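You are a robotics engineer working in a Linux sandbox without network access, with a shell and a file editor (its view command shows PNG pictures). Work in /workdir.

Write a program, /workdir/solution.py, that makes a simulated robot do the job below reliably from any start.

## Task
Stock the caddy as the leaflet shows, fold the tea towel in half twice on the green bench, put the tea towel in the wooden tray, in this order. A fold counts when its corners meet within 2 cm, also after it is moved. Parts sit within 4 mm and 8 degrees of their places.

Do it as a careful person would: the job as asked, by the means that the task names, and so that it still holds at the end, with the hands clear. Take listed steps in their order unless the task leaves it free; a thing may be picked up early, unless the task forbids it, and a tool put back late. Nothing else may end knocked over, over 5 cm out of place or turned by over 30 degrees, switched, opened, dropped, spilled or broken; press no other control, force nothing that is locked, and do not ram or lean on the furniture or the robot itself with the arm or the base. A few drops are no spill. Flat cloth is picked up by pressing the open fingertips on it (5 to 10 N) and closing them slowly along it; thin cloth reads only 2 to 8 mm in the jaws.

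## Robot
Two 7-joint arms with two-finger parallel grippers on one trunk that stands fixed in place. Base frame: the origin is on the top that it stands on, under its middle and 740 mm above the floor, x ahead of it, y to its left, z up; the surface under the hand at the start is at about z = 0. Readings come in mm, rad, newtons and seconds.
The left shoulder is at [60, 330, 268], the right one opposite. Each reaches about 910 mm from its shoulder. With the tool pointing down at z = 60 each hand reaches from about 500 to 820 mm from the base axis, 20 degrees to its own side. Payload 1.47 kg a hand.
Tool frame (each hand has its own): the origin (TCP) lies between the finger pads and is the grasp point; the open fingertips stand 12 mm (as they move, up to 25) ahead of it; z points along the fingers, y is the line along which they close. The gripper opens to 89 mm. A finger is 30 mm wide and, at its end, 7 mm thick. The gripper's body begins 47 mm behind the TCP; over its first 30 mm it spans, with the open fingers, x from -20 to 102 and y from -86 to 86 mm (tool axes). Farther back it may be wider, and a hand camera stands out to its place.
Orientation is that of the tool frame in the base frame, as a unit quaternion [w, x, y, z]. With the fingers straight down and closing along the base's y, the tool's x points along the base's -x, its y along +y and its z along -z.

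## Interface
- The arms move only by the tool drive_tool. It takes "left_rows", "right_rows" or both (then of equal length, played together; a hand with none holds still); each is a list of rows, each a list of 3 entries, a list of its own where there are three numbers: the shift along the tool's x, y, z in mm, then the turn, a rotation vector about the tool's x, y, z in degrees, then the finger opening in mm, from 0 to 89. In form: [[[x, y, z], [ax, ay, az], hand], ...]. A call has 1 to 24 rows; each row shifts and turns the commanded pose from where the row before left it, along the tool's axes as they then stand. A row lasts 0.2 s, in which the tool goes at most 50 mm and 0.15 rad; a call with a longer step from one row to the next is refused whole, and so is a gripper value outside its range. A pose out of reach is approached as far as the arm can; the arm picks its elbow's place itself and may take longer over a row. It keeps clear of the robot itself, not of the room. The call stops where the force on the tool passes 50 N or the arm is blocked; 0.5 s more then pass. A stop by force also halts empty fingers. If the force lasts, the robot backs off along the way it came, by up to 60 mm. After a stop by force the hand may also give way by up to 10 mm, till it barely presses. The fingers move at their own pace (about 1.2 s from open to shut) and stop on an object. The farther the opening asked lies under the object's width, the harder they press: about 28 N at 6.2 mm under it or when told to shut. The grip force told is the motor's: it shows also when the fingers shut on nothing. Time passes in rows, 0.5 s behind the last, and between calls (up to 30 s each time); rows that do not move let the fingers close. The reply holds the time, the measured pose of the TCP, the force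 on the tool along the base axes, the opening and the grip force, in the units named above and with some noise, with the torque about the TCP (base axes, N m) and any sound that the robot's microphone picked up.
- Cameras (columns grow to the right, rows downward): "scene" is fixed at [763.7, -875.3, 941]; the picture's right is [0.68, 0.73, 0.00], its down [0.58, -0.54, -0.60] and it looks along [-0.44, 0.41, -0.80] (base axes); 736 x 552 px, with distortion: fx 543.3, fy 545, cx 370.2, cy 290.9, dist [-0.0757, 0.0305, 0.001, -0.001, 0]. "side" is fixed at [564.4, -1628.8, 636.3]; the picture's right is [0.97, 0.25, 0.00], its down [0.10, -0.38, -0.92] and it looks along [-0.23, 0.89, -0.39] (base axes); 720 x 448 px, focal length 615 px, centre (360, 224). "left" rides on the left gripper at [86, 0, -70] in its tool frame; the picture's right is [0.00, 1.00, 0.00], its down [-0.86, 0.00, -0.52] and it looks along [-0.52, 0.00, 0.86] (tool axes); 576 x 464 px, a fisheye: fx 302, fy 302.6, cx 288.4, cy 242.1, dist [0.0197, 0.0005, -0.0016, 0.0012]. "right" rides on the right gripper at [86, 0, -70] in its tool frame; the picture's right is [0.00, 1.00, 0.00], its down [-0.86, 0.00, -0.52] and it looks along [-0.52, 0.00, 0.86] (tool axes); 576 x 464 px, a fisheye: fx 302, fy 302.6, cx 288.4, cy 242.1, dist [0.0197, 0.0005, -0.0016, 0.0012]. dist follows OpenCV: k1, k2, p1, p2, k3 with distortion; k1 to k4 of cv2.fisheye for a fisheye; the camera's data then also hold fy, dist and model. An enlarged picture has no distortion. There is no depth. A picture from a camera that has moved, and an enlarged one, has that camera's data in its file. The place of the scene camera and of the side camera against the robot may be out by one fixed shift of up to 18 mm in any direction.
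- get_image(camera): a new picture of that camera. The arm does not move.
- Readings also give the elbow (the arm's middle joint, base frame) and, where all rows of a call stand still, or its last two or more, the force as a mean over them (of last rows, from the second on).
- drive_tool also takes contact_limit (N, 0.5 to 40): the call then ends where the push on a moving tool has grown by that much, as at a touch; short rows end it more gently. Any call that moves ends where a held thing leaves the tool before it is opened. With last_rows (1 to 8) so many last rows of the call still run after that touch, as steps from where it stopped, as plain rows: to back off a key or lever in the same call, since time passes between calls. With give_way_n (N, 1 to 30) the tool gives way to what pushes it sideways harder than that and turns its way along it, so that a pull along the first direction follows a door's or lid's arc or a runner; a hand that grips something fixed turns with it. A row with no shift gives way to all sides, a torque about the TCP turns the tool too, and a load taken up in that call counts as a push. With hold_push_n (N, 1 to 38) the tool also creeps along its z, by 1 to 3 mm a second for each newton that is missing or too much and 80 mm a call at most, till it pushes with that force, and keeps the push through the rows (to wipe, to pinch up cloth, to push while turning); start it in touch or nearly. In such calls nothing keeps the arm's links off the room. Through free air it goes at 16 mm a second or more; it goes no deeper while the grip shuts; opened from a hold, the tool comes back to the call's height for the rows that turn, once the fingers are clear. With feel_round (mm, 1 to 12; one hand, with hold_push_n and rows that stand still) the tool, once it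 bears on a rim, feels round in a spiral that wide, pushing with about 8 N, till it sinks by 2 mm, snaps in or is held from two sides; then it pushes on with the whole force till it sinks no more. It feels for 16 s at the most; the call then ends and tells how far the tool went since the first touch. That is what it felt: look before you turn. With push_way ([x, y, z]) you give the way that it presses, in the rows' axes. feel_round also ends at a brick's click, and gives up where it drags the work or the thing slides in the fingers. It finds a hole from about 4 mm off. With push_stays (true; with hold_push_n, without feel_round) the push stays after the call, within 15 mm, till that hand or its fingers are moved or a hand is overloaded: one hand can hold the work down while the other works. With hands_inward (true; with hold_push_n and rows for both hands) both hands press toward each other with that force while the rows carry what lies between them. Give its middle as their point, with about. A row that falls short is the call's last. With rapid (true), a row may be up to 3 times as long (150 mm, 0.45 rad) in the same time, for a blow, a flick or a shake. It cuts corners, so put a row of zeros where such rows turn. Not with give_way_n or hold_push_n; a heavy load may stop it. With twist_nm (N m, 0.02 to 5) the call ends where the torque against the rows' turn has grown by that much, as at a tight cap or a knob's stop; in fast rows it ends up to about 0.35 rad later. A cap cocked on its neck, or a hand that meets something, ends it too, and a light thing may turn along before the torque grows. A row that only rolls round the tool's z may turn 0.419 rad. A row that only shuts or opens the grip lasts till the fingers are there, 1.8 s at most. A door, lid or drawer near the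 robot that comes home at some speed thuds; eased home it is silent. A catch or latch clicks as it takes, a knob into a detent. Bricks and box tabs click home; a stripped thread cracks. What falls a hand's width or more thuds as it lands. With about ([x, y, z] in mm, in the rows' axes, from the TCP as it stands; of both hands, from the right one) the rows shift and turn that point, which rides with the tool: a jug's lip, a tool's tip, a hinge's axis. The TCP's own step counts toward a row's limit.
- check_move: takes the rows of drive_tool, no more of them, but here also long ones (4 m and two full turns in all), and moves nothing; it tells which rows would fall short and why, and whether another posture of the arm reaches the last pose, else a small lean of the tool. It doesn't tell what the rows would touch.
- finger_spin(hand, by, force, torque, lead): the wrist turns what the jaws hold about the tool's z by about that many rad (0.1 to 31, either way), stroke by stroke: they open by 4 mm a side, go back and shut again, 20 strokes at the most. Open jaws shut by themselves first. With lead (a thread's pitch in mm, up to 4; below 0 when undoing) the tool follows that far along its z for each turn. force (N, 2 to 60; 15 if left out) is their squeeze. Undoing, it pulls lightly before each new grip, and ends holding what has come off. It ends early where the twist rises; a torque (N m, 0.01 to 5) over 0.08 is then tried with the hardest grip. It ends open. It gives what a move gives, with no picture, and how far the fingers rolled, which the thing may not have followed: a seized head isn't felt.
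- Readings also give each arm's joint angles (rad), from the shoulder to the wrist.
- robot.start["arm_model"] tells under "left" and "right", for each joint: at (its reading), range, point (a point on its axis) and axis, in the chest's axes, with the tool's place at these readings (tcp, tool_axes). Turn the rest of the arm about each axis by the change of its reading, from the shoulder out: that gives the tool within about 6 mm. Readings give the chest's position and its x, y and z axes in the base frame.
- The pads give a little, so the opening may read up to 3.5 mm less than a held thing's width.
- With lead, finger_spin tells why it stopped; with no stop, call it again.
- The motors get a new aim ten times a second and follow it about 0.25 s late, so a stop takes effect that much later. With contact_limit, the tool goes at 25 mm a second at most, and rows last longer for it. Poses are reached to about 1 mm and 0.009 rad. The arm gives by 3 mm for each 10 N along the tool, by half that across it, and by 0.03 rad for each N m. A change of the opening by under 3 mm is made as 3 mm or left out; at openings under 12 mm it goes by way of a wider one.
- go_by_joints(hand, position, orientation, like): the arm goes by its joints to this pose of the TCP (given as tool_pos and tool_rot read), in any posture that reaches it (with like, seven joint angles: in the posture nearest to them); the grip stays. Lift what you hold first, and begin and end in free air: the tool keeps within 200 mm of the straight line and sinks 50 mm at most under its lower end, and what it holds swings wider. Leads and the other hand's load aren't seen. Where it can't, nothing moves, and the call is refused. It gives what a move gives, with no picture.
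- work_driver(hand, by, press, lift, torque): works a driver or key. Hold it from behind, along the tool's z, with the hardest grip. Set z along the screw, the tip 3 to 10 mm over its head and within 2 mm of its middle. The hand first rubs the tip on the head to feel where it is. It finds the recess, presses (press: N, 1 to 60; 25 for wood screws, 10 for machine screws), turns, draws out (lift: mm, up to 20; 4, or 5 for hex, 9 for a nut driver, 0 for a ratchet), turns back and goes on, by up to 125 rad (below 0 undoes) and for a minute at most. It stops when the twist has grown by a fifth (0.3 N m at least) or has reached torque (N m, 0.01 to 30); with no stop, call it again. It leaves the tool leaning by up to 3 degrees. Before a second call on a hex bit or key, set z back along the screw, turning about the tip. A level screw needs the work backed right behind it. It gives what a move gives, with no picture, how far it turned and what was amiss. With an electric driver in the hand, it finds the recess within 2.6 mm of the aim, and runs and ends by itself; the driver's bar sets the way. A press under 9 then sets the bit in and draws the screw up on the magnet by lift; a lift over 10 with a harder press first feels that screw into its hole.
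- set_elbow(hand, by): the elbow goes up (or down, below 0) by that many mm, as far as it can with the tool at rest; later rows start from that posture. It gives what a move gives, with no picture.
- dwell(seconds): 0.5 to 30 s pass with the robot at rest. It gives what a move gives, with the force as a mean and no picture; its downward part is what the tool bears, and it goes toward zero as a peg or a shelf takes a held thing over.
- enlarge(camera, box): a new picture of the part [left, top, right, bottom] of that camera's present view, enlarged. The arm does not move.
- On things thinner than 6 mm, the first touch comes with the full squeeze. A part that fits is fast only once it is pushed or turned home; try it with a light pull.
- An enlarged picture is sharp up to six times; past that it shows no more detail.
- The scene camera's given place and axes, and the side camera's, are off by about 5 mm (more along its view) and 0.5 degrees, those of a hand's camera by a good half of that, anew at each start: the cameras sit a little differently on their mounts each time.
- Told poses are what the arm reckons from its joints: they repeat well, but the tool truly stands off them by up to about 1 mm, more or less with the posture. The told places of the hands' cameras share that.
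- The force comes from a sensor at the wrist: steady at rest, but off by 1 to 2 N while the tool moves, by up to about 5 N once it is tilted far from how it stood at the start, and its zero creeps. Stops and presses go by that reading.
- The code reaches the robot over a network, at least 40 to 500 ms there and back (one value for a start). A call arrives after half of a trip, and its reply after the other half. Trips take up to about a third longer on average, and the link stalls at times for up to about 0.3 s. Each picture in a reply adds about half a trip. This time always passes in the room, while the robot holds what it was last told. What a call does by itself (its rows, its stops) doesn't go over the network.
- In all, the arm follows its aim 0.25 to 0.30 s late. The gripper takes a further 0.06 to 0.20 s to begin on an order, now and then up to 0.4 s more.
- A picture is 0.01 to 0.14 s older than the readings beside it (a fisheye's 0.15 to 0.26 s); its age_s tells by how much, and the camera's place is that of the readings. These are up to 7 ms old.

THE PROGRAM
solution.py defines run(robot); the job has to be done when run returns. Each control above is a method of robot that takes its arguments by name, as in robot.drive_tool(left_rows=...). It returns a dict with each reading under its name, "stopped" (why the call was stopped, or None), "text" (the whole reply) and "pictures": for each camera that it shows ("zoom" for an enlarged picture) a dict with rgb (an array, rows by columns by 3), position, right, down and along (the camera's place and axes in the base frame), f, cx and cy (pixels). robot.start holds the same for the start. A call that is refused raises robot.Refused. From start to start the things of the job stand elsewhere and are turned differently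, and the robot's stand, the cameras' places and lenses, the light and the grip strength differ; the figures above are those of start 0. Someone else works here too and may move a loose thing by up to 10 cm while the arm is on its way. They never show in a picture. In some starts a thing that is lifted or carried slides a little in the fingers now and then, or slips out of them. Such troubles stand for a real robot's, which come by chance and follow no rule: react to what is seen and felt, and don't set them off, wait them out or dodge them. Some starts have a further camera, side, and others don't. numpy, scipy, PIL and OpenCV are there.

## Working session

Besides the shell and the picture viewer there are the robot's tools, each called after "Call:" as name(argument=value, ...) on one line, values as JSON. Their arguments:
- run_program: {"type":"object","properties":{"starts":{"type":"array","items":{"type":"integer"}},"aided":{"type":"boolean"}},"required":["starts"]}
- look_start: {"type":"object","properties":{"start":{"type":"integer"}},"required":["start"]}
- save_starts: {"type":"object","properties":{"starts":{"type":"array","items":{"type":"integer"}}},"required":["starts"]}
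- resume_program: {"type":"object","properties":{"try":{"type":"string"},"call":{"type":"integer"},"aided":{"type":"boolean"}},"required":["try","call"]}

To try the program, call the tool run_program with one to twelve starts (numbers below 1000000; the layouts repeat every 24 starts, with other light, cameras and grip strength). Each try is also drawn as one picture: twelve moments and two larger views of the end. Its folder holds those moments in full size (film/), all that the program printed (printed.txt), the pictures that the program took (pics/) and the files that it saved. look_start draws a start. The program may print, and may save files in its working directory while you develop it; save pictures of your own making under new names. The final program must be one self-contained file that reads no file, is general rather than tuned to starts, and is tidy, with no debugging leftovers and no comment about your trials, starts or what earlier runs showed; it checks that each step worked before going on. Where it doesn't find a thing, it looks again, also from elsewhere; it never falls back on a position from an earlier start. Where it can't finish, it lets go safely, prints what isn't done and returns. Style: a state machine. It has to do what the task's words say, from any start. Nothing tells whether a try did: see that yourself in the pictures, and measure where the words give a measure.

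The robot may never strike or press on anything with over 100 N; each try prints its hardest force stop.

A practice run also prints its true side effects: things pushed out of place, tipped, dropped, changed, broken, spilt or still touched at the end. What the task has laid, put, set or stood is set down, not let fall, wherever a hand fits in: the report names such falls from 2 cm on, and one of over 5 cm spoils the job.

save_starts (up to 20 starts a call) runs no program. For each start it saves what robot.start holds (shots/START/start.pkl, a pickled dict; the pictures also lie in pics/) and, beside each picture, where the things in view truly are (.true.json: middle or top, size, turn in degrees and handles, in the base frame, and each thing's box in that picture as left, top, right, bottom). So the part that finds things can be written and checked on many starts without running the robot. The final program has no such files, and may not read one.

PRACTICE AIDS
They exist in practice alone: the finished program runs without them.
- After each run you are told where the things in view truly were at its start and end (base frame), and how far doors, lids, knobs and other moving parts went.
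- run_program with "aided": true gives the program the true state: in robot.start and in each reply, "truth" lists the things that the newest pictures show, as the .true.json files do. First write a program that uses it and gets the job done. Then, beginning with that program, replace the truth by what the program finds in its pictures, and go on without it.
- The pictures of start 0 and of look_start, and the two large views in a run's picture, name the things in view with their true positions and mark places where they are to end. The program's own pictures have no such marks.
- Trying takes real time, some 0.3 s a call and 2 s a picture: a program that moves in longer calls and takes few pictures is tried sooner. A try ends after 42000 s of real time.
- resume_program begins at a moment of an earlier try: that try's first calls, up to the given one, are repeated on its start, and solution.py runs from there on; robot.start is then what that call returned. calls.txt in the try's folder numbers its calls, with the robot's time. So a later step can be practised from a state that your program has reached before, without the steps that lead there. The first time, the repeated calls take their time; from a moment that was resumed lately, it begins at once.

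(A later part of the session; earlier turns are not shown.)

```bash
cd /workdir; wc -l src/*.py; cat src/p8_fold.py
```

```text
   24 src/p0_head.py
  148 src/p1_geom.py
  154 src/p2_things.py
  227 src/p3_plan.py
   70 src/p4_move.py
  219 src/p5_pic.py
  287 src/p6_find.py
  321 src/p7_stock.py
  295 src/p8_fold.py
   31 src/p9_run.py
 1776 total

# ---------------------------------------------------------------------------- folding the towel

ELBOW_UP_JOINTS = (-0.9, 0.0, 0.1, 1.7, -0.1, 1.5, -0.8)
PINCH_JOINTS = (0.5, -0.55, -0.8, 2.6, -0.46, 1.0, -1.5)        # the elbow is clear of the wall
TOWEL_LOOKOUTS = [Pose(vec(x, y, 330), hanging(0)) for x, y in ((400, -280), (440, -170), (400, -420), (420, 0))]
LEFT_ON_WATCH = Pose(vec(560, 10, 130), hanging(0, 12, 0))      # sees the bench's edge from in front
PINCH_OPENING = 50.0
OVERHANG = 27.0             # of an end over the bench's edge, so that a finger gets under it
BITE = 20.0                 # how much of such an end the fingers take
STRIP_INSET = 70.0          # how far from the open side they take it
PACKET_INSET = 64.0
OVERLAP = 2.0               # by how much the upper half is laid further, for its wider bend
SCOOP_LEAN = 42.0
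# The outer fingertip's way, in x and z from the bench's edge: down along its own length, to pass
# under a drooping end, and up on a curve that swings the end out instead of crumpling it.
SCOOPING = ((38, -12), (9, -44), (9, -37), (14, -20), (14, -10), (6, 12))
CLOTH_GAPS = (0.9, 18.0)    # what the shut jaws read with cloth in them

# The two hands swing the hanging towel through a quarter turn along this bow, on which both arms
# reach: x, y and angle of the line between their fingertips, and each wrist's lean.
BOW = ((430, -275, -16, 0, 0), (470, -230, -34, 4, 0), (480, -185, -52, 10, 8), (455, -150, -70, 16, 18),
       (395, -170, -86, 22, 26))
# Then they lay it down on a curve that keeps it taut, so that no edge is tucked under: how far
# they have yet to go and how high they are, as shares of the towel's half, and each wrist's lean.
LAYING = ((1.06, 1.03, 22, 28), (0.9, 0.88, 22, 28), (0.72, 0.8, 22, 27), (0.55, 0.71, 21, 25), (0.35, 0.56, 20, 22),
          (0.2, 0.41, 18, 20), (0.09, 0.25, 17, 18), (0, 0.085, 16, 16))


def pair(station, span, opening):
    """Both tools' poses at a station: (x, y, angle, left lean, right lean, z) of their fingertips."""
    x, y, angle, *leans, z = station
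    return {hand: fingertips_at(vec(x, y, z) + sign * span / 2 * heading(angle + 90),
                                hanging(angle + 90, lean, angle + 180), opening)
            for hand, sign, lean in zip(HANDS, (1, -1), leans)}


def scoop(frame, x, z, lean, opening=0.0):
    """The tool pose, closing along a frame's x, that has the outer fingertip at this x and z."""
    axes = frame.R @ hanging(-90, lean, 0)
    return fingertips_at(frame.outer(vec(x, 0, z)) + opening / 2 * axes[:, 1], axes, opening)


class Folding(Stage):
    """The first fold is draped from both hands so that one end of the strip juts over the bench's
    edge, where one hand can take both layers between its fingers. That hand turns the strip end
    for end and folds it outward. Then all four corners jut out, and the towel is carried by them."""

    def __init__(self, stocking):
        super().__init__(stocking.arms, stocking.eyes, stocking.kinematics)
        self.fixtures = stocking.obstacles()
        self.edge = self.tray = self.towel = self.open_size = self.station = None
        self.line = None        # a frame on the bench's edge; the hand works along its x
        self.folds = 0
        self.jut = 0.0          # how far the end that is held was seen to jut out, from in front
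        self.excess = 0.0       # how much further the loose end does

    def obstacles(self):
        return self.fixtures

    @property
    def span(self):
        """How far apart the two hands pinch."""
        return 0.745 * self.open_size[0]

    def count_folds(self, towel):
        """How often a towel of this outline is folded, corner on corner; None if it is none such."""
        for folds, shares in enumerate(((1, 1), (1, 0.5), (0.5, 0.5))):
            excess = towel.size - self.open_size * shares
            if -25 < excess.min() and excess.max() < 25:
                return folds
        return None

    def is_in_tray(self, towel):
        return (np.abs(self.tray.inner(towel.points)[:, :2]) < vec(*TRAY_SIZE) / 2 + 3).all()

    def look_at_towel(self, hand=HAND):
        towel = find_towel([self.eyes.look(hand)], self.edge, 2)
        if towel is None:
            raise Trouble("the towel is no longer to be seen")
        return towel

    def jut_seen_by(self, hand):
        """How far the towel's end reaches over the edge; seen from in front, its droop counts too."""
        return self.look_at_towel(hand).farthest(self.line, 1, -0.5)[0]

    def line_beside(self, towel, inset):
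        """A frame on the bench's edge, this far in from where the towel's open side crosses it."""
        points = self.edge.inner(towel.points)
        side = points[(-20 < points[:, 0]) & (points[:, 0] < -5), 1]
        if not len(side):
            raise Trouble("the towel does not reach the bench's edge")
        return self.edge.moved((side.min() + inset) * self.edge.R[:, 1])

    def check_hold(self, *hands):
        for hand in hands:
            if not CLOTH_GAPS[0] < self.arms.gap(hand) < CLOTH_GAPS[1]:
                raise Trouble(f"the towel is not in the {hand} hand's fingers")

    def move_both(self, stations, step, opening=0.0):
        ways = {hand: [] for hand in HANDS}
        for start, end in zip([self.station, *stations], stations):
            first, last = pair(start, self.span, opening), pair(end, self.span, opening)
            count = max(rows_needed(first[hand], last[hand], step, 0.08) for hand in HANDS)
            for station in np.linspace(start, end, count + 1)[1:]:
                for hand, pose in pair(station, self.span, opening).items():
                    ways[hand].append(pose)
        self.station = stations[-1]
        self.arms.follow(ways)

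    def sweep(self, points, step):
        """Takes the shut fingertips along the line, through points of (x, z, lean)."""
        self.arms.move(HAND, *[scoop(self.line, *point) for point in points], step=step)
        self.check_hold(HAND)

    def go_over_end(self, inset):
        self.line = self.line_beside(self.towel, inset)
        if not self.travel(scoop(self.line, OVERHANG + 16, 110, 10, 88), 88):
            raise Trouble("there is no way to the towel's end")

    def grip_end(self):
        """Gets one finger under the end that juts over the bench's edge, and shuts the fingers."""
        self.arms.move(HAND, scoop(self.line, OVERHANG + 16, 50, SCOOP_LEAN, 88), step=30)
        jut, aside, _ = self.look_at_towel().farthest(self.line, 1, -0.5)
        if not (14 < jut < 45 and -80 < aside < -10):
            raise Trouble("the towel's end does not jut over the bench's edge as it has to")
        first, *way = [scoop(self.line, x, z, SCOOP_LEAN, 88) for x, z in SCOOPING]
        self.arms.move(HAND, first, step=25)
        self.arms.move(HAND, *way, step=5, contact_limit=10)
        openings = np.r_[np.linspace(88, 0, 14)[1:], 0, 0, 0]
        self.arms.follow({HAND: [scoop(self.line, *SCOOPING[-1], SCOOP_LEAN, gap) for gap in openings]}, openings)
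        self.check_hold(HAND)

    def slip_off(self, opening):
        """Opens the fingers a little and draws them off the cloth along their length."""
        here = self.arms.pose(HAND)
        self.arms.follow({HAND: [here] * 3}, np.linspace(0, opening, 4)[1:])
        self.arms.move(HAND, here.backed(42).moved(6 * self.line.R[:, 0]), step=10)
        self.arms.move(HAND, scoop(self.line, self.line.inner(here.p)[0] + 15, 130, 5))

    # ---- states

    def begin(self):
        if self.travel(HOME):
            self.arms.take_posture(HAND, ELBOW_UP_JOINTS)
        return self.look_over

    def look_over(self):
        """Sees how far the towel has come, and goes on from there."""
        lookouts, problem = TOWEL_LOOKOUTS[min(self.folds, 1):], "there is no way to a lookout"
        for views in self.look_round(lookouts):
            self.edge = find_front_edge(views) or self.edge
            self.tray = self.edge and find_tray(views, self.edge) or self.tray
            self.towel = self.tray and find_towel(views, self.edge, 2 + 2 * self.folds)
            if not self.towel or len(self.towel.points) * CELL ** 2 < 0.8 * self.towel.size.prod():
                problem = "the towel is not seen to lie flat" if self.tray else "the tray is not to be seen"
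                continue
            if self.open_size is None:
                self.open_size = 2 * (self.towel.corners * CORNERS).mean(0)
            if self.count_folds(self.towel) is None:
                problem = "the towel's corners do not meet"
                continue
            self.folds = self.count_folds(self.towel)
            return (self.pinch, self.take_strip, None if self.is_in_tray(self.towel) else self.lift_out)[self.folds]
        raise Trouble(problem)

    def pinch(self):
        """Pinches the open towel up with both hands, on the line of the first fold."""
        towel = self.towel
        right, left = towel.middle_at(-self.span / 2), towel.middle_at(self.span / 2)
        angle = angle_of(left - right) - 90

        def station(z):
            return vec(*(left + right)[:2] / 2, angle, 0, 0, z)

        self.station = station(140) + (75, 0, 0, 0, 0, 0)
        high = pair(self.station, self.span, PINCH_OPENING)
        if not self.travel(high[HAND], PINCH_OPENING):
            raise Trouble("there is no way to the towel")
        self.arms.take_posture(HAND, PINCH_JOINTS, 0.1)
        self.arms.move("left", high["left"].moved(vec(50, 60, 50)), high["left"], opening=PINCH_OPENING)
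        seen = self.look_at_towel()
        if max(length(seen.farthest(towel.pose, -1, y) - towel.farthest(towel.pose, -1, y)) for y in (-1, 1)) > 15:
            raise Trouble("the towel is no longer where it was seen")
        self.move_both([station(40), station(10)], 30, PINCH_OPENING)
        self.move_both([station(1)], 5, PINCH_OPENING)
        openings = np.r_[[PINCH_OPENING] * 2, np.linspace(PINCH_OPENING, 0, 9), 0, 0, 0, 0]
        self.arms.play({hand: [self.arms.pose(hand).backed(fingertip(gap) - fingertip(PINCH_OPENING))
                               for gap in openings] for hand in HANDS}, openings, hold_push_n=8)
        self.arms.follow({hand: [self.arms.pose(hand).raised(height) for height in (7, 14)] for hand in HANDS})
        self.check_hold(*HANDS)
        self.station = station(14)
        return self.drape

    def drape(self):
        """Lifts the towel till its halves hang together, and lays them down beside the tray."""
        half = self.open_size[1] / 2
        y = min(self.tray.outer(at_height(CORNERS * TRAY_SIZE / 2, 0))[:, 1].min() - 36, -120)
        x = self.edge.outer(vec(OVERHANG - 2 - self.open_size[0] / 2, y - half / 2, 0))[0]
        turn = angle_of(self.edge.R[:, 0]) - 90
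        lift = [self.station + (8, 0, 0, 0, 0, 41), vec(*(self.station[:3] + BOW[0][:3]) / 2, 0, 0, half - 28)]
        laying = [vec(x, y - way * half, turn, *leans, height * half) for way, height, *leans in LAYING]
        self.move_both(lift + [vec(*point, half + 4) for point in BOW] + laying[:1], 22)
        self.check_hold(*HANDS)
        self.move_both(laying[1:], 12)
        openings = (8, 16, 24)
        self.arms.follow({hand: [pair(self.station, self.span, gap)[hand] for gap in openings] for hand in HANDS},
                         openings)
        self.move_both([self.station + (0, 18, 0, 0, 0, 58), self.station + (60, 10, 0, -8, -8, 98)], 35, 24)
        self.arms.move("left", LEFT_AT_REST)
        self.folds = 1
        return self.look_over

    def take_strip(self):
        self.go_over_end(STRIP_INSET)
        self.arms.move("left", LEFT_ON_WATCH)
        self.jut = self.jut_seen_by("left")
        self.grip_end()
        self.sweep([(38, 35, 30)], 16)
        return self.turn_strip

    def turn_strip(self):
        """Lifts the strip off the bench, and trails it back over the edge with its other end out."""
        free = self.open_size[0] - BITE
        self.sweep([(45, 0.45 * free, 12), (40, free - 10, 0)], 22)
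        self.sweep([(x * free, z * free, lean) for x, z, lean in (
            (0, 0.8, 0), (-0.29, 0.75, 0), (-0.5, 0.585, 3), (-0.7, 0.41, 6))], 16)
        return self.draw_in

    def draw_in(self):
        """Draws the strip in, till the loose end juts out just as the held one did."""
        for _ in range(4):
            self.excess = self.jut_seen_by("left") - self.jut
            if self.excess < -10:
                break
            if self.excess < 1:
                return self.fold_over
            self.arms.move(HAND, self.arms.pose(HAND).moved(-min(self.excess + 1, 15) * self.line.R[:, 0]), step=6)
        raise Trouble("the strip's loose end does not come to jut out as it has to")

    def fold_over(self):
        """Lays the corners that are held on the other two."""
        self.arms.move("left", LEFT_AT_REST)
        self.sweep([(OVERHANG - x * self.open_size[0], z * self.open_size[0], lean) for x, z, lean in (
            (0.68, 0.39, 6), (0.49, 0.415, 8), (0.33, 0.355, 10))], 18)
        line, self.line = self.line, self.line_beside(self.look_at_towel(), STRIP_INSET)
        if length(self.line.p - line.p) > 40:
            raise Trouble("the towel's other end is not where it should be")
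        end = SCOOPING[-1][0] + self.excess + OVERLAP
        self.sweep([(end - 48, 75, 20), (end - 10, 32, 28), (end, 15, 30)], 12)
        self.slip_off(16)
        self.folds = 2
        return self.look_over

    def lift_out(self):
        """Takes the folded towel by its open end, and lifts it till it hangs."""
        self.go_over_end(PACKET_INSET)
        self.grip_end()
        packet = self.open_size[0] / 2
        self.sweep([(-3, 55, 30), (-50, 0.7 * packet, 15), (-100, packet + 3, 5), (-130, packet + 23, 0)], 20)
        return self.lay_in_tray

    def lay_in_tray(self):
        packet = self.open_size[0] / 2
        self.line = self.tray.moved((PACKET_INSET - self.towel.size[1] / 2) * self.tray.R[:, 1])
        self.sweep([(-20, packet + 23, 8), (-88, packet + 18, 12)], 20)
        tray = find_tray([self.eyes.look()], self.edge)
        if tray is None:
            raise Trouble("the tray is no longer to be seen")
        if length(tray.p - self.tray.p) > 10:
            self.tray = tray
            return self.lay_in_tray
        self.sweep([(-92, packet - 15, 12), (-30, 0.7 * packet, 16), (35, 0.38 * packet, 20), (68, 20, 22)], 12)
        self.slip_off(18)
        return self.look_over

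    def recover(self):
        """Lowers what is still held onto the bench, lets go of it and gets the hands clear."""
        for hand in HANDS:
            if self.arms.gap(hand) < CLOTH_GAPS[1]:
                here = self.arms.pose(hand)
                if here.p[2] > 70:
                    inside = here.moved(min(0.0, -20 - self.edge.inner(here.p)[0]) * self.edge.R[:, 0])
                    self.arms.move(hand, inside, step=20)
                    self.arms.feel(hand, inside.raised(50 - here.p[2]), 5, 6)
                self.arms.grip(hand, 30)
        for hand in HANDS:
            here = self.arms.pose(hand)
            if here.p[2] < 110:
                clear = Pose(at_height(here.backed(35).p[None, :2], 150)[0], hanging(split_axes(here.R)[1]))
                self.arms.play({hand: stepped([here, here.backed(35), clear], 20)})
        self.arms.move("left", LEFT_AT_REST)
        here = self.arms.pose(HAND)
        self.arms.move(HAND, here.moved(vec(max(0.0, 450 - here.p[0]), 0, max(0.0, 200 - here.p[2]))))
        return self.begin
```

```bash
cd /workdir; cat src/p0_head.py src/p4_move.py src/p9_run.py; cat dev/var.py dev/towel.py dev/mk2.sh
```

```text
"""Stocks the paint caddy, folds the tea towel in half twice and lays it in the wooden tray.

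Lengths are in mm and angles in degrees, in the base frame, unless said otherwise.
"""
import contextlib
import copy
import itertools
import time
from dataclasses import dataclass, replace
from functools import cached_property

import cv2
import numpy as np
from scipy import ndimage, stats
from scipy.spatial.transform import Rotation

HANDS = ("left", "right")
UP = np.array([0.0, 0.0, 1.0])


class Trouble(Exception):
    """A step did not work out; the message says what was seen or felt."""




# -------------------------------------------------------------------------------------- motion

class Arms:
    """Drives the tools along poses and keeps the latest readings."""

    def __init__(self, robot):
        self.robot, self.reading = robot, robot.start
        self.opening = {hand: min(89.0, self.gap(hand)) for hand in HANDS}

    def pose(self, hand):
        w, x, y, z = self.reading[f"{hand}_tool_rot"]
        return Pose(vec(*self.reading[f"{hand}_tool_pos"]), Rotation.from_quat([x, y, z, w]).as_matrix())

    def joints(self, hand):
        return vec(*self.reading[f"{hand}_joint angles"])

    def gap(self, hand):
        return self.reading[f"{hand}_finger_gap"]

    def force(self, hand):
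        return vec(*self.reading[f"{hand}_wrist_force"])

    def play(self, ways, openings=None, **options):
        """Plays poses, one a row, for each hand; tells why the robot stopped early, or None."""
        rows = {}
        for hand, poses in ways.items():
            asked = np.broadcast_to(self.opening[hand] if openings is None else openings, len(poses))
            rows[hand] = [[a.inner(b.p).tolist(), np.degrees(turn_of(a.R.T @ b.R)).tolist(), float(opening)]
                          for a, b, opening in zip([self.pose(hand), *poses], poses, asked)]
        count = len(next(iter(rows.values())))
        for chunk in np.array_split(np.arange(count), -(-count // 24)):
            self.reading = self.robot.drive_tool(
                **{f"{hand}_rows": rows[hand][chunk[0]:chunk[-1] + 1] for hand in rows}, **options)
            self.opening.update({hand: rows[hand][chunk[-1]][2] for hand in rows})
            if self.reading["stopped"]:
                break
        return self.reading["stopped"]

    def follow(self, ways, openings=None, **options):
        """Plays poses through free air; the hands have to arrive."""
        stopped = self.play(ways, openings, **options)
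        for hand, poses in ways.items():
            if stopped or length(self.pose(hand).p - poses[-1].p) > 8:
                raise Trouble(stopped or f"the {hand} hand fell short of its aim")

    def move(self, hand, *poses, step=40.0, opening=None, **options):
        self.follow({hand: stepped([self.pose(hand), *poses], step)}, opening, **options)

    def feel(self, hand, pose, step, limit):
        """Goes toward a pose until the hand meets something; tells how far it stayed away."""
        self.play({hand: stepped([self.pose(hand), pose], step)}, contact_limit=limit)
        return length(self.pose(hand).p - pose.p)

    def grip(self, hand, opening):
        """Moves the fingers alone, and tells where they have come to rest."""
        self.play({hand: [self.pose(hand)] * 2}, opening)
        return self.gap(hand)

    def take_posture(self, hand, joints, play=0.3):
        """Swings the elbow, with the tool high and free, to be near these joints if it can."""
        pose = self.pose(hand)
        if np.abs(self.joints(hand) - joints).max() > play:
            with contextlib.suppress(self.robot.Refused):
                self.reading = self.robot.go_by_joints(
                    hand=hand, position=pose.p.tolist(), like=list(joints),
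                    orientation=np.roll(Rotation.from_matrix(pose.R).as_quat(), 1).tolist())


# ------------------------------------------------------------------------------------- the job

def work_through(state, recover, robot, patience):
    """Runs a state machine to its end; tells whether it got there before its patience ran out."""
    for _ in range(40 * patience):
        try:
            state = state()
        except (Trouble, robot.Refused) as trouble:
            print(f"{state.__name__}: {trouble}")
            patience -= 1
            if patience < -1:
                break
            state = recover
        else:
            if state is None:
                return True
            if patience < 0:
                break
    return False


def run(robot):
    arms = Arms(robot)
    eyes = Eyes(robot, arms)
    stocking = Stocking(arms, eyes, Kinematics(robot.start, HAND))
    if not work_through(stocking.get_bearings, stocking.recover, robot, 12):
        print("Not done: the caddy is not stocked, and the tea towel is neither folded nor in the tray.")
        return
    folding = Folding(stocking)
    if not work_through(folding.begin, folding.recover, robot, 6):
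        print("Not done: the tea towel is not " + ("in the tray." if folding.folds == 2 else "folded twice and in the tray."))

# ---- dev: variants
_hold = Folding.check_hold
def _check(self, *h):
    self.eyes.robot.get_image(camera='scene'); return _hold(self, *h)
Folding.check_hold = _check
def _stop(self): self.eyes.look(); return None
Folding.recover = _stop
_run0 = run
def run(robot):
    k = start_id(robot)
    v = dict(OVERHANG=(23., 26., 29.)[k % 3], PACKET_INSET=(66., 54.)[k//3 % 2])
    globals().update(v); log('## variant', v); _run0(robot)

# ---- dev: towel only
Stocking.read_leaflet = lambda self: None
#!/bin/bash
# mk2.sh files...  (src parts + dev files)
cd /workdir; cat src/p*.py > solution.py; for f in "$@"; do cat dev/$f >> solution.py; done; python3 -m py_compile solution.py
```

```bash
cd /workdir; cat src/p1_geom.py src/p2_things.py src/p3_plan.py
```

```text
# ------------------------------------------------------------------------------------ geometry

CORNERS = np.array([(1, 1), (-1, 1), (-1, -1), (1, -1)])


def vec(*values):
    return np.array(values, float)


def unit(vector):
    return vector / np.linalg.norm(vector, axis=-1, keepdims=True)


def length(vector):
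    return float(np.linalg.norm(vector))


def heading(angle):
    """The level unit vector at this angle from the base's x."""
    return vec(np.cos(np.radians(angle)), np.sin(np.radians(angle)), 0)


def angle_of(vector):
    return float(np.degrees(np.arctan2(vector[1], vector[0])))


def angle_between(a, b):
    return float(np.degrees(np.arctan2(length(np.cross(a, b)), np.dot(a, b))))


def wrapped(angle):
    return (angle + 180) % 360 - 180


def rotation(vector):
    """The matrix of a rotation vector (rad)."""
    return cv2.Rodrigues(np.asarray(vector, float))[0]


def turn_of(matrix):
    """The rotation vector (rad) of a matrix."""
    return Rotation.from_matrix(matrix).as_rotvec()


def swing(start, end):
    """The least rotation vector (rad) that takes one direction into another."""
    normal = np.cross(start, end)
    return normal / max(length(normal), 1e-12) * np.radians(angle_between(start, end))


def across(axis):
    """Two unit vectors square to the axis and to each other."""
    first = unit(np.cross(axis, np.eye(3)[np.argmin(np.abs(axis))]))
    return first, np.cross(axis, first)


def grid(first, second):
    return np.stack(np.meshgrid(first, second, indexing="ij"), -1).reshape(-1, 2)


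def at_height(points, height):
    return np.column_stack([points, np.full(len(points), height)])


def circle(count):
    angles = np.linspace(0, 2 * np.pi, count, endpoint=False)
    return np.column_stack([np.cos(angles), np.sin(angles), np.zeros(count)])


def hanging(camera_side, lean=0.0, toward=0.0):
    """Tool axes, fingers down, with the camera on one side and the wrist leaning to a heading."""
    side = heading(camera_side)
    upright = np.column_stack([side, np.cross(-UP, side), -UP])
    return rotation(np.radians(lean) * np.cross(UP, heading(toward))) @ upright


def fingertip(opening):
    """How far the fingertips stand ahead of the TCP; they swing on links as they close."""
    return float(np.sqrt(55.0 ** 2 - (opening / 2 - 8.2) ** 2) - 30)


@dataclass(frozen=True)
class Pose:
    p: np.ndarray
    R: np.ndarray

    def outer(self, points):
        """Takes points from this frame into the base frame."""
        return np.asarray(points) @ self.R.T + self.p

    def inner(self, points):
        """Takes points from the base frame into this frame."""
        return (np.asarray(points) - self.p) @ self.R

    def moved(self, shift):
        return Pose(self.p + shift, self.R)

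    def raised(self, height):
        return self.moved(height * UP)

    def backed(self, distance):
        return self.moved(-distance * self.R[:, 2])


ORIGIN = Pose(np.zeros(3), np.eye(3))


def level_pose(x, y, angle):
    return Pose(vec(x, y, 0), rotation(np.radians(angle) * UP))


def fingertips_at(point, axes, opening):
    """The tool pose that has the middle between the fingertips at this point."""
    return Pose(np.asarray(point, float), axes).backed(fingertip(opening))


def split_axes(axes):
    """Tool axes as a lean (rotation vector) and the camera's side before leaning."""
    lean = swing(-UP, axes[:, 2])
    return lean, angle_of(rotation(-lean) @ axes[:, 0])


def blend(start, end, shares, long_way=False):
    """Poses between two poses: lean and roll change evenly, the roll by the short or long way."""
    (lean0, side0), (lean1, side1) = split_axes(start.R), split_axes(end.R)
    roll = wrapped(side1 - side0)
    if long_way:
        roll -= 360 * np.sign(roll)
    return [Pose(start.p + s * (end.p - start.p), rotation(lean0 + s * (lean1 - lean0)) @ hanging(side0 + s * roll))
            for s in shares]


def rows_needed(start, end, step, turn=0.12):
    """How many rows the way between two poses takes, at a step (mm) and a turn (rad) a row."""
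    (lean0, side0), (lean1, side1) = split_axes(start.R), split_axes(end.R)
    angle = np.hypot(length(lean1 - lean0), np.radians(wrapped(side1 - side0)))
    return max(1, int(np.ceil(max(length(end.p - start.p) / step, angle / turn))))


def stepped(poses, step=40.0):
    """The poses, one a row, that lead through the given ones; the first is left out."""
    rows = []
    for start, end in zip(poses, poses[1:]):
        count = rows_needed(start, end, step)
        rows += blend(start, end, np.arange(1, count + 1) / count)
    return rows


# -------------------------------------------------------------------------------------- things

@dataclass(frozen=True)
class Kind:
    """A round part, measured from its foot: the end that goes into the caddy."""
    name: str
    bands: tuple        # (from, to, radius, colour)
    seams: tuple        # (where, radius) of lines round it
    ends: tuple         # (where, radius, rounding) of its ends
    mouth: float        # the radius of the opening in its top, if it has one
    grip: float         # where the fingertips reach down to when it stands
    width: float        # what the fingers close on there

    @property
    def radius(self):
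        return self.bands[0][2]

    @property
    def height(self):
        return self.bands[-1][1]

    @property
    def colour(self):
        return self.bands[0][3]

    def beyond(self, depth):
        """What is left to see of it when it is sunk so deep."""
        return replace(self, bands=tuple((max(start, depth), end, *rest) for start, end, *rest in self.bands if end > depth),
                       seams=tuple(seam for seam in self.seams if seam[0] > depth), ends=self.ends[1:])


def bottle(colour):
    return Kind(f"{colour} bottle",
                bands=((0, 13.7, 16.25, colour), (13.7, 49.7, 16.5, "white"), (49.7, 78, 16.35, colour),
                       (80, 100, 12.85, "white")),
                seams=((13.7, 16.5), (49.7, 16.5), (80, 12.85)), ends=((0, 16.25, 0.75), (100, 12.85, 0.8)),
                mouth=0, grip=84, width=25)


BRUSH = Kind("brush", bands=((0, 106, 6.0, "yellow"), (106, 130, 5.0, None), (130, 143, 4.0, "wood"),
                             (143, 150, 2.0, None)),
             seams=((105.6, 5.9), (129, 4.5)), ends=((0, 6.0, 3.3),), mouth=0, grip=92, width=12)
BEAKER = Kind("beaker", bands=((0, 70, 25.1, "blue"),), seams=(), ends=((0, 25.1, 2.1), (70, 25.1, 0)),
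              mouth=22, grip=40, width=50)
BOTTLES = {colour: bottle(colour) for colour in ("purple", "orange", "black")}


@dataclass(frozen=True)
class Part:
    kind: Kind
    foot: np.ndarray
    axis: np.ndarray

    def at(self, distance):
        return self.foot + np.multiply.outer(distance, self.axis)

    @property
    def middle(self):
        return self.at(self.kind.height / 2)

    @property
    def lean(self):
        return angle_between(self.axis, UP)

    @property
    def frame(self):
        return Pose(self.foot, np.column_stack([*across(self.axis), self.axis]))

    def relative_to(self, pose):
        return Part(self.kind, pose.inner(self.foot), self.axis @ pose.R)

    def carried_by(self, pose):
        return Part(self.kind, pose.outer(self.foot), pose.R @ self.axis)

    def skin(self):
        """Points spread over the part's surface."""
        first, second = across(self.axis)
        rings = []
        for start, end, radius, _ in self.kind.bands:
            angles = np.linspace(0, 2 * np.pi, max(6, int(radius)), endpoint=False)
            ring = radius * (np.outer(np.cos(angles), first) + np.outer(np.sin(angles), second))
            rings += [self.at(s) + ring for s in np.linspace(start, end, int((end - start) / 10) + 2)]
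        return np.vstack(rings + [self.at(self.kind.height)])


@dataclass(frozen=True)
class Hole:
    """A hole in the caddy's frame, whose x runs along the caddy, away from the beaker's hole."""
    x: float
    y: float
    radius: float
    floor: float

    @property
    def depth(self):
        return CADDY_TOP - self.floor


@dataclass(frozen=True)
class Cloth:
    """The towel as it is seen to lie, open or folded: its points, and the rectangle round them."""
    points: np.ndarray
    pose: Pose
    size: np.ndarray

    def farthest(self, frame, x, y):
        """Its outermost point in a direction; both are given in a frame."""
        points = frame.inner(self.points)
        return points[(points @ (x, y, 0)).argmax()]

    @property
    def corners(self):
        return np.array([self.farthest(self.pose, *corner)[:2] for corner in CORNERS])

    def middle_at(self, x):
        """Its middle line's point at this distance along it."""
        return self.points[np.abs(self.pose.inner(self.points)[:, 0] - x) < 20].mean(0)


TRAY_SIZE = (230.0, 190.0)
TRAY_TOP = 30.0
REST_TOP = 16.0
CADDY_SIZE = (240.0, 112.0)
CADDY_TOP = 45.0
BEAKER_HOLE = Hole(-85, -18, 25.5, 20)
BOTTLE_HOLES = tuple(Hole(x, -18, 17.1, 20) for x in (-20, 36, 92))
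BRUSH_HOLES = tuple(Hole(x, 34, 6.5, 8) for x in (-20, 36, 92))
HOLES = (BEAKER_HOLE,) + BOTTLE_HOLES + BRUSH_HOLES

# The leaflet stands aslant. Its frame lies on the bench under the middle of its lower edge, and
# SHEET has its x along that edge and its y up the page. PLAN is the caddy as drawn from above.
SHEET = Pose(vec(0, 0, 5), rotation(np.radians((60, 0, 0))))
SHEET_SIZE = (420.0, 300.0)
PLAN_MIDDLE, PLAN_SCALE = vec(134.2, 63.8), 0.51


def mouth_of(caddy, hole):
    return caddy.outer(vec(hole.x, hole.y, CADDY_TOP))


def seated(kind, caddy, hole):
    return Part(kind, caddy.outer(vec(hole.x, hole.y, hole.floor)), UP)


def caddy_skin(caddy):
    top = grid(np.linspace(-0.5, 0.5, 21), np.linspace(-0.5, 0.5, 10)) * CADDY_SIZE
    return caddy.outer(at_height(top, CADDY_TOP))


def leaflet_skin(leaflet):
    page = grid(np.linspace(-0.5, 0.5, 22), np.linspace(0, 1, 16)) * SHEET_SIZE
    return leaflet.outer(SHEET.outer(at_height(page, 0)))


# ------------------------------------------------------------------------------------ planning

ELBOW_BACK_LIMIT = -90.0        # the walls behind the bench and to its left
ELBOW_LEFT_LIMIT = 400.0
JAW_PLAY = 12.0                 # by how much the jaws open wider than a part that they go round
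LEAST_ROOM = 6.0                # between the hand and other things
AMPLE_ROOM = 18.0
APPROACH = 70.0                 # how far above a grasp the hand stops to look
CARRY_HEIGHT = 60.0
HOVER = 16.0                    # how far above the caddy's top a part stops to be lined up


class Kinematics:
    """One arm's joints, to foresee the postures that it takes along a way."""

    def __init__(self, start, hand):
        model, chest = start["arm_model"][hand], vec(*start["chest position"])
        self.rest, self.range = np.array(model["at"]), np.array(model["range"])
        self.points, self.axes = np.array(model["point"]) + chest, unit(np.array(model["axis"]))
        self.tool = Pose(np.array(model["tcp"]) + chest, np.array(model["tool_axes"]).T)

    def forward(self, joints):
        """The tool's pose, and a point and the axis of each joint."""
        turned, shifted, points, axes = np.eye(3), np.zeros(3), [], []
        for point, axis, angle in zip(self.points, self.axes, joints - self.rest):
            points.append(turned @ point + shifted)
            axes.append(turned @ axis)
            turned = turned @ rotation(axis * angle)
            shifted = points[-1] - turned @ point
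        return Pose(turned @ self.tool.p + shifted, turned @ self.tool.R), np.array(points), np.array(axes)

    def solve(self, pose, joints, tries=25):
        """The joints nearest to the given ones that reach the pose and their points, or None."""
        for _ in range(tries):
            tool, points, axes = self.forward(joints)
            error = np.r_[(pose.p - tool.p) / 300, cv2.Rodrigues(pose.R @ tool.R.T)[0].ravel()]
            if np.abs(error).max() < 3e-3:
                return joints, points
            jacobian = np.vstack([np.cross(axes, tool.p - points).T / 300, axes.T])
            error *= min(1.0, 0.2 / length(error))
            change = jacobian.T @ np.linalg.solve(jacobian @ jacobian.T + 1e-3 * np.eye(6), error)
            joints = np.clip(joints + change, *self.range.T)
        return None

    def follow(self, poses, joints, obstacles):
        """The joints after these poses; None if one is out of reach or the arm meets something."""
        for pose in poses:
            solution = self.solve(pose, joints)
            if solution is None:
                return None
            jump = np.abs(solution[0] - joints).max()
            joints, points = solution
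            slack = np.minimum(joints - self.range[:, 0], self.range[:, 1] - joints).min()
            if (slack < 0.06 or jump > 0.5 or joints[3] > 2.9 or joints[5] < 0.2
                    or length(points[5] - points[0]) > 635
                    or points[2:4, 0].min() < ELBOW_BACK_LIMIT or points[2:4, 1].max() > ELBOW_LEFT_LIMIT
                    or points[3:, 2].min() < 100
                    or min(distance_to_line(obstacles, *points[[i, i + 1]]) for i in (3, 4, 5)) < 65):
                return None
        return joints


def distance_to_line(points, start, end):
    way = end - start
    shares = np.clip((points - start) @ way / max(way @ way, 1e-9), 0, 1)
    return np.sqrt(((points - start - shares[:, None] * way) ** 2).sum(1).min(initial=1e9))


def hand_boxes(opening):
    """Boxes round one half of the hand: least and greatest x, y and z in the tool frame."""
    tip, pad = fingertip(opening), opening / 2
    return np.array([
        [(-15, pad, tip - 10), (15, pad + 7, tip)],             # fingertip
        [(-15, pad, tip - 38), (15, pad + 14, tip - 10)],       # finger
        [(-17, pad, tip - 56), (17, pad + 28, tip - 38)],       # finger joint
        [(-17, 0, -77), (17, 52 + 0.4 * opening, tip - 56)],    # links
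        [(-22, 0, -100), (32, 52, -47)],                        # body
        [(-33, 0, -160), (41, 52, -100)],
        [(-54, 0, -130), (-31, 24, -86)],                       # plug
        [(30, 0, -135), (108, 14, -68)],                        # camera
        [(-45, 0, -290), (45, 45, -160)]], float)               # wrist


def clearance(poses, opening, obstacles, load=None):
    """The least distance of the obstacles from the hand, and from its load, at these poses."""
    boxes = hand_boxes(opening)
    middles, halves = boxes.mean(1), (boxes[:, 1] - boxes[:, 0]) / 2
    least = 100.0
    for pose in poses:
        points = pose.inner(obstacles)
        if load is not None:
            least = min(least, distance_to_line(points, load.foot, load.at(load.kind.height)) - load.kind.radius)
        points[:, 1] = np.abs(points[:, 1])
        points = points[points[:, 1] < 140]
        beyond = np.maximum(np.abs(points[:, None] - middles) - halves, 0)
        least = min(least, np.sqrt((beyond ** 2).sum(2).min(initial=1e9)))
        upward = np.abs(pose.R[2]) * (1, -1, 1)
        lowest = pose.p[2] + middles @ (pose.R[2, 0], upward[1], pose.R[2, 2]) - halves @ np.abs(upward)
        least = min(least, lowest[2:].min())
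    return least


def detours(start, end):
    """Ways between two poses, ever higher: arches, and ways straight up, across and down."""
    shares = np.linspace(0, 1, 6)
    for rise, long_way in itertools.product((0, 40, 80, 130, 180), (False, True)):
        inner = blend(start, end, shares, long_way)[1:-1]
        yield [start, *[pose.raised(rise) for pose in inner], end]
        top = max(start.p[2], end.p[2]) + rise
        yield [start, *blend(*[pose.raised(top - pose.p[2]) for pose in (start, end)], shares, long_way), end]


def route(kinematics, joints, start, end, opening, obstacles, load=None):
    """A free way between two poses, as (poses, joints at its end); or None."""
    wanted = min(25.0, 0.8 * clearance([start, end], opening, obstacles, load))
    for corners in detours(start, end):
        poses = stepped(corners)
        if clearance(poses, opening, obstacles, load) >= wanted:
            reached = kinematics.follow(poses, joints, obstacles)
            if reached is not None:
                return poses, reached
    return None


def grip_width(load):
    """What the fingers close on: a part that was taken aslant is held by its body."""
    return load.kind.width if load.axis[2] < -0.9 else 2 * load.kind.radius


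def over(grasp, distance):
    """The pose over a grasp from which the fingers come down without a sideways sweep."""
    closing = grasp.R[:, 1]
    return grasp.moved(distance * unit(UP - closing[2] * closing))


def grasps(part):
    """Tool poses that grip the part, each with a small charge for being less handy."""
    kind = part.kind
    if part.lean < 30:
        upright = rotation(swing(UP, part.axis))
        return [(fingertips_at(part.at(kind.grip), upright @ hanging(side), kind.width), abs(side) / 90)
                for side in range(-180, 180, 15)]
    # A lying part is taken aslant, so that the hand comes from above also when the part stands.
    options = []
    along = part.at(min(71.0, 0.9 * kind.height))
    for slant, roll in itertools.product((45, 38, 31, 52), (0, -12, 12, -24, 24)):
        closing = rotation(np.radians(roll) * part.axis) @ unit(np.cross(part.axis, UP))
        upward = np.cross(closing, part.axis)
        z = -np.sin(np.radians(slant)) * part.axis - np.cos(np.radians(slant)) * upward
        x = -np.cos(np.radians(slant)) * part.axis + np.sin(np.radians(slant)) * upward
        depth = min(13.0, along[2] - 2.0) - (kind.radius + 14) * abs(closing[2]) * 0.6
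        axes = np.column_stack([x, np.cross(z, x), z])
        pose = fingertips_at(along - depth * upward + 15 * x, axes, 2 * kind.radius)
        options.append((pose, abs(slant - 45) / 5 + abs(roll) / 3))
    return options


def standing(load, foot, axes):
    """The tool pose, with axes near the given ones, that stands its load upright on a point."""
    axes = rotation(swing(axes @ load.axis, UP)) @ axes
    return Pose(foot - axes @ load.foot, axes)


def way_off(pose):
    """The way on which the open fingers leave a part that they have set down."""
    return [pose, pose.backed(40), pose.backed(40).raised(90)]


def landings(load, foot, obstacles, least_room=LEAST_ROOM):
    """Tool poses that stand the load on this point, the best first, each with its merit."""
    options = []
    for side in range(-180, 180, 15):
        pose = standing(load, foot, hanging(side))
        room = clearance([pose.raised(70), pose.raised(30), *way_off(pose)], grip_width(load) + 8, obstacles)
        if room > least_room:
            options.append((pose, min(room, AMPLE_ROOM) - abs(side) / 90))
    return sorted(options, key=lambda option: -option[1])


def above(landing, load, height=HOVER):
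    """The pose over a landing in which the load's foot is so much higher than the caddy."""
    return landing.raised(CADDY_TOP + height - load.carried_by(landing).foot[2])


def way_to_land(kinematics, joints, start, load, options, obstacles):
    """The way to the pose above the first of these landings that the arm can do, or None."""
    for landing, _ in options:
        high = above(landing, load, HOVER + 16)
        found = route(kinematics, joints, start, high, grip_width(load), obstacles, load)
        if found and kinematics.follow(stepped([high, *way_off(landing)]), found[1], obstacles) is not None:
            return found[0] + stepped([high, above(landing, load)], 8)
    return None


def lifted(grasp, load):
    """The pose over a grasp in which the load hangs clear of what stands on the bench."""
    return over(grasp, max(30.0, CARRY_HEIGHT - load.carried_by(grasp).skin()[:, 2].min()))


def choose_grasp(kinematics, joints, start, choices):
    """The best grasp that the arm can carry through, among choices of (part, foot, obstacles).

    Gives the part, the foot, the grasp and the way to the pose above it, or None.
    """
    options = []
    for part, foot, obstacles in choices:
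        ends = {}
        for grasp, charge in grasps(part):
            load = part.relative_to(grasp)
            room = clearance([over(grasp, d) for d in (0, 30, APPROACH)], grip_width(load) + JAW_PLAY, obstacles)
            if room > LEAST_ROOM:
                slant = round(load.axis[2], 2)
                if slant not in ends:
                    ends[slant] = landings(load, foot, obstacles)[:6]
                if ends[slant]:
                    merit = min(room, AMPLE_ROOM) - charge + ends[slant][0][1]
                    options.append((merit, part, foot, obstacles, grasp, ends[slant]))
    for _, part, foot, obstacles, grasp, ends in sorted(options, key=lambda option: -option[0])[:30]:
        load, approach = part.relative_to(grasp), over(grasp, APPROACH)
        found = route(kinematics, joints, start, approach, grip_width(load) + JAW_PLAY,
                      np.vstack([obstacles, part.skin()]))
        reached = found and kinematics.follow(stepped([approach, grasp, lifted(grasp, load)]), found[1], obstacles)
        if reached is not None and way_to_land(kinematics, reached, lifted(grasp, load), load, ends, obstacles):
            return part, foot, grasp, found[0]
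    return None
```

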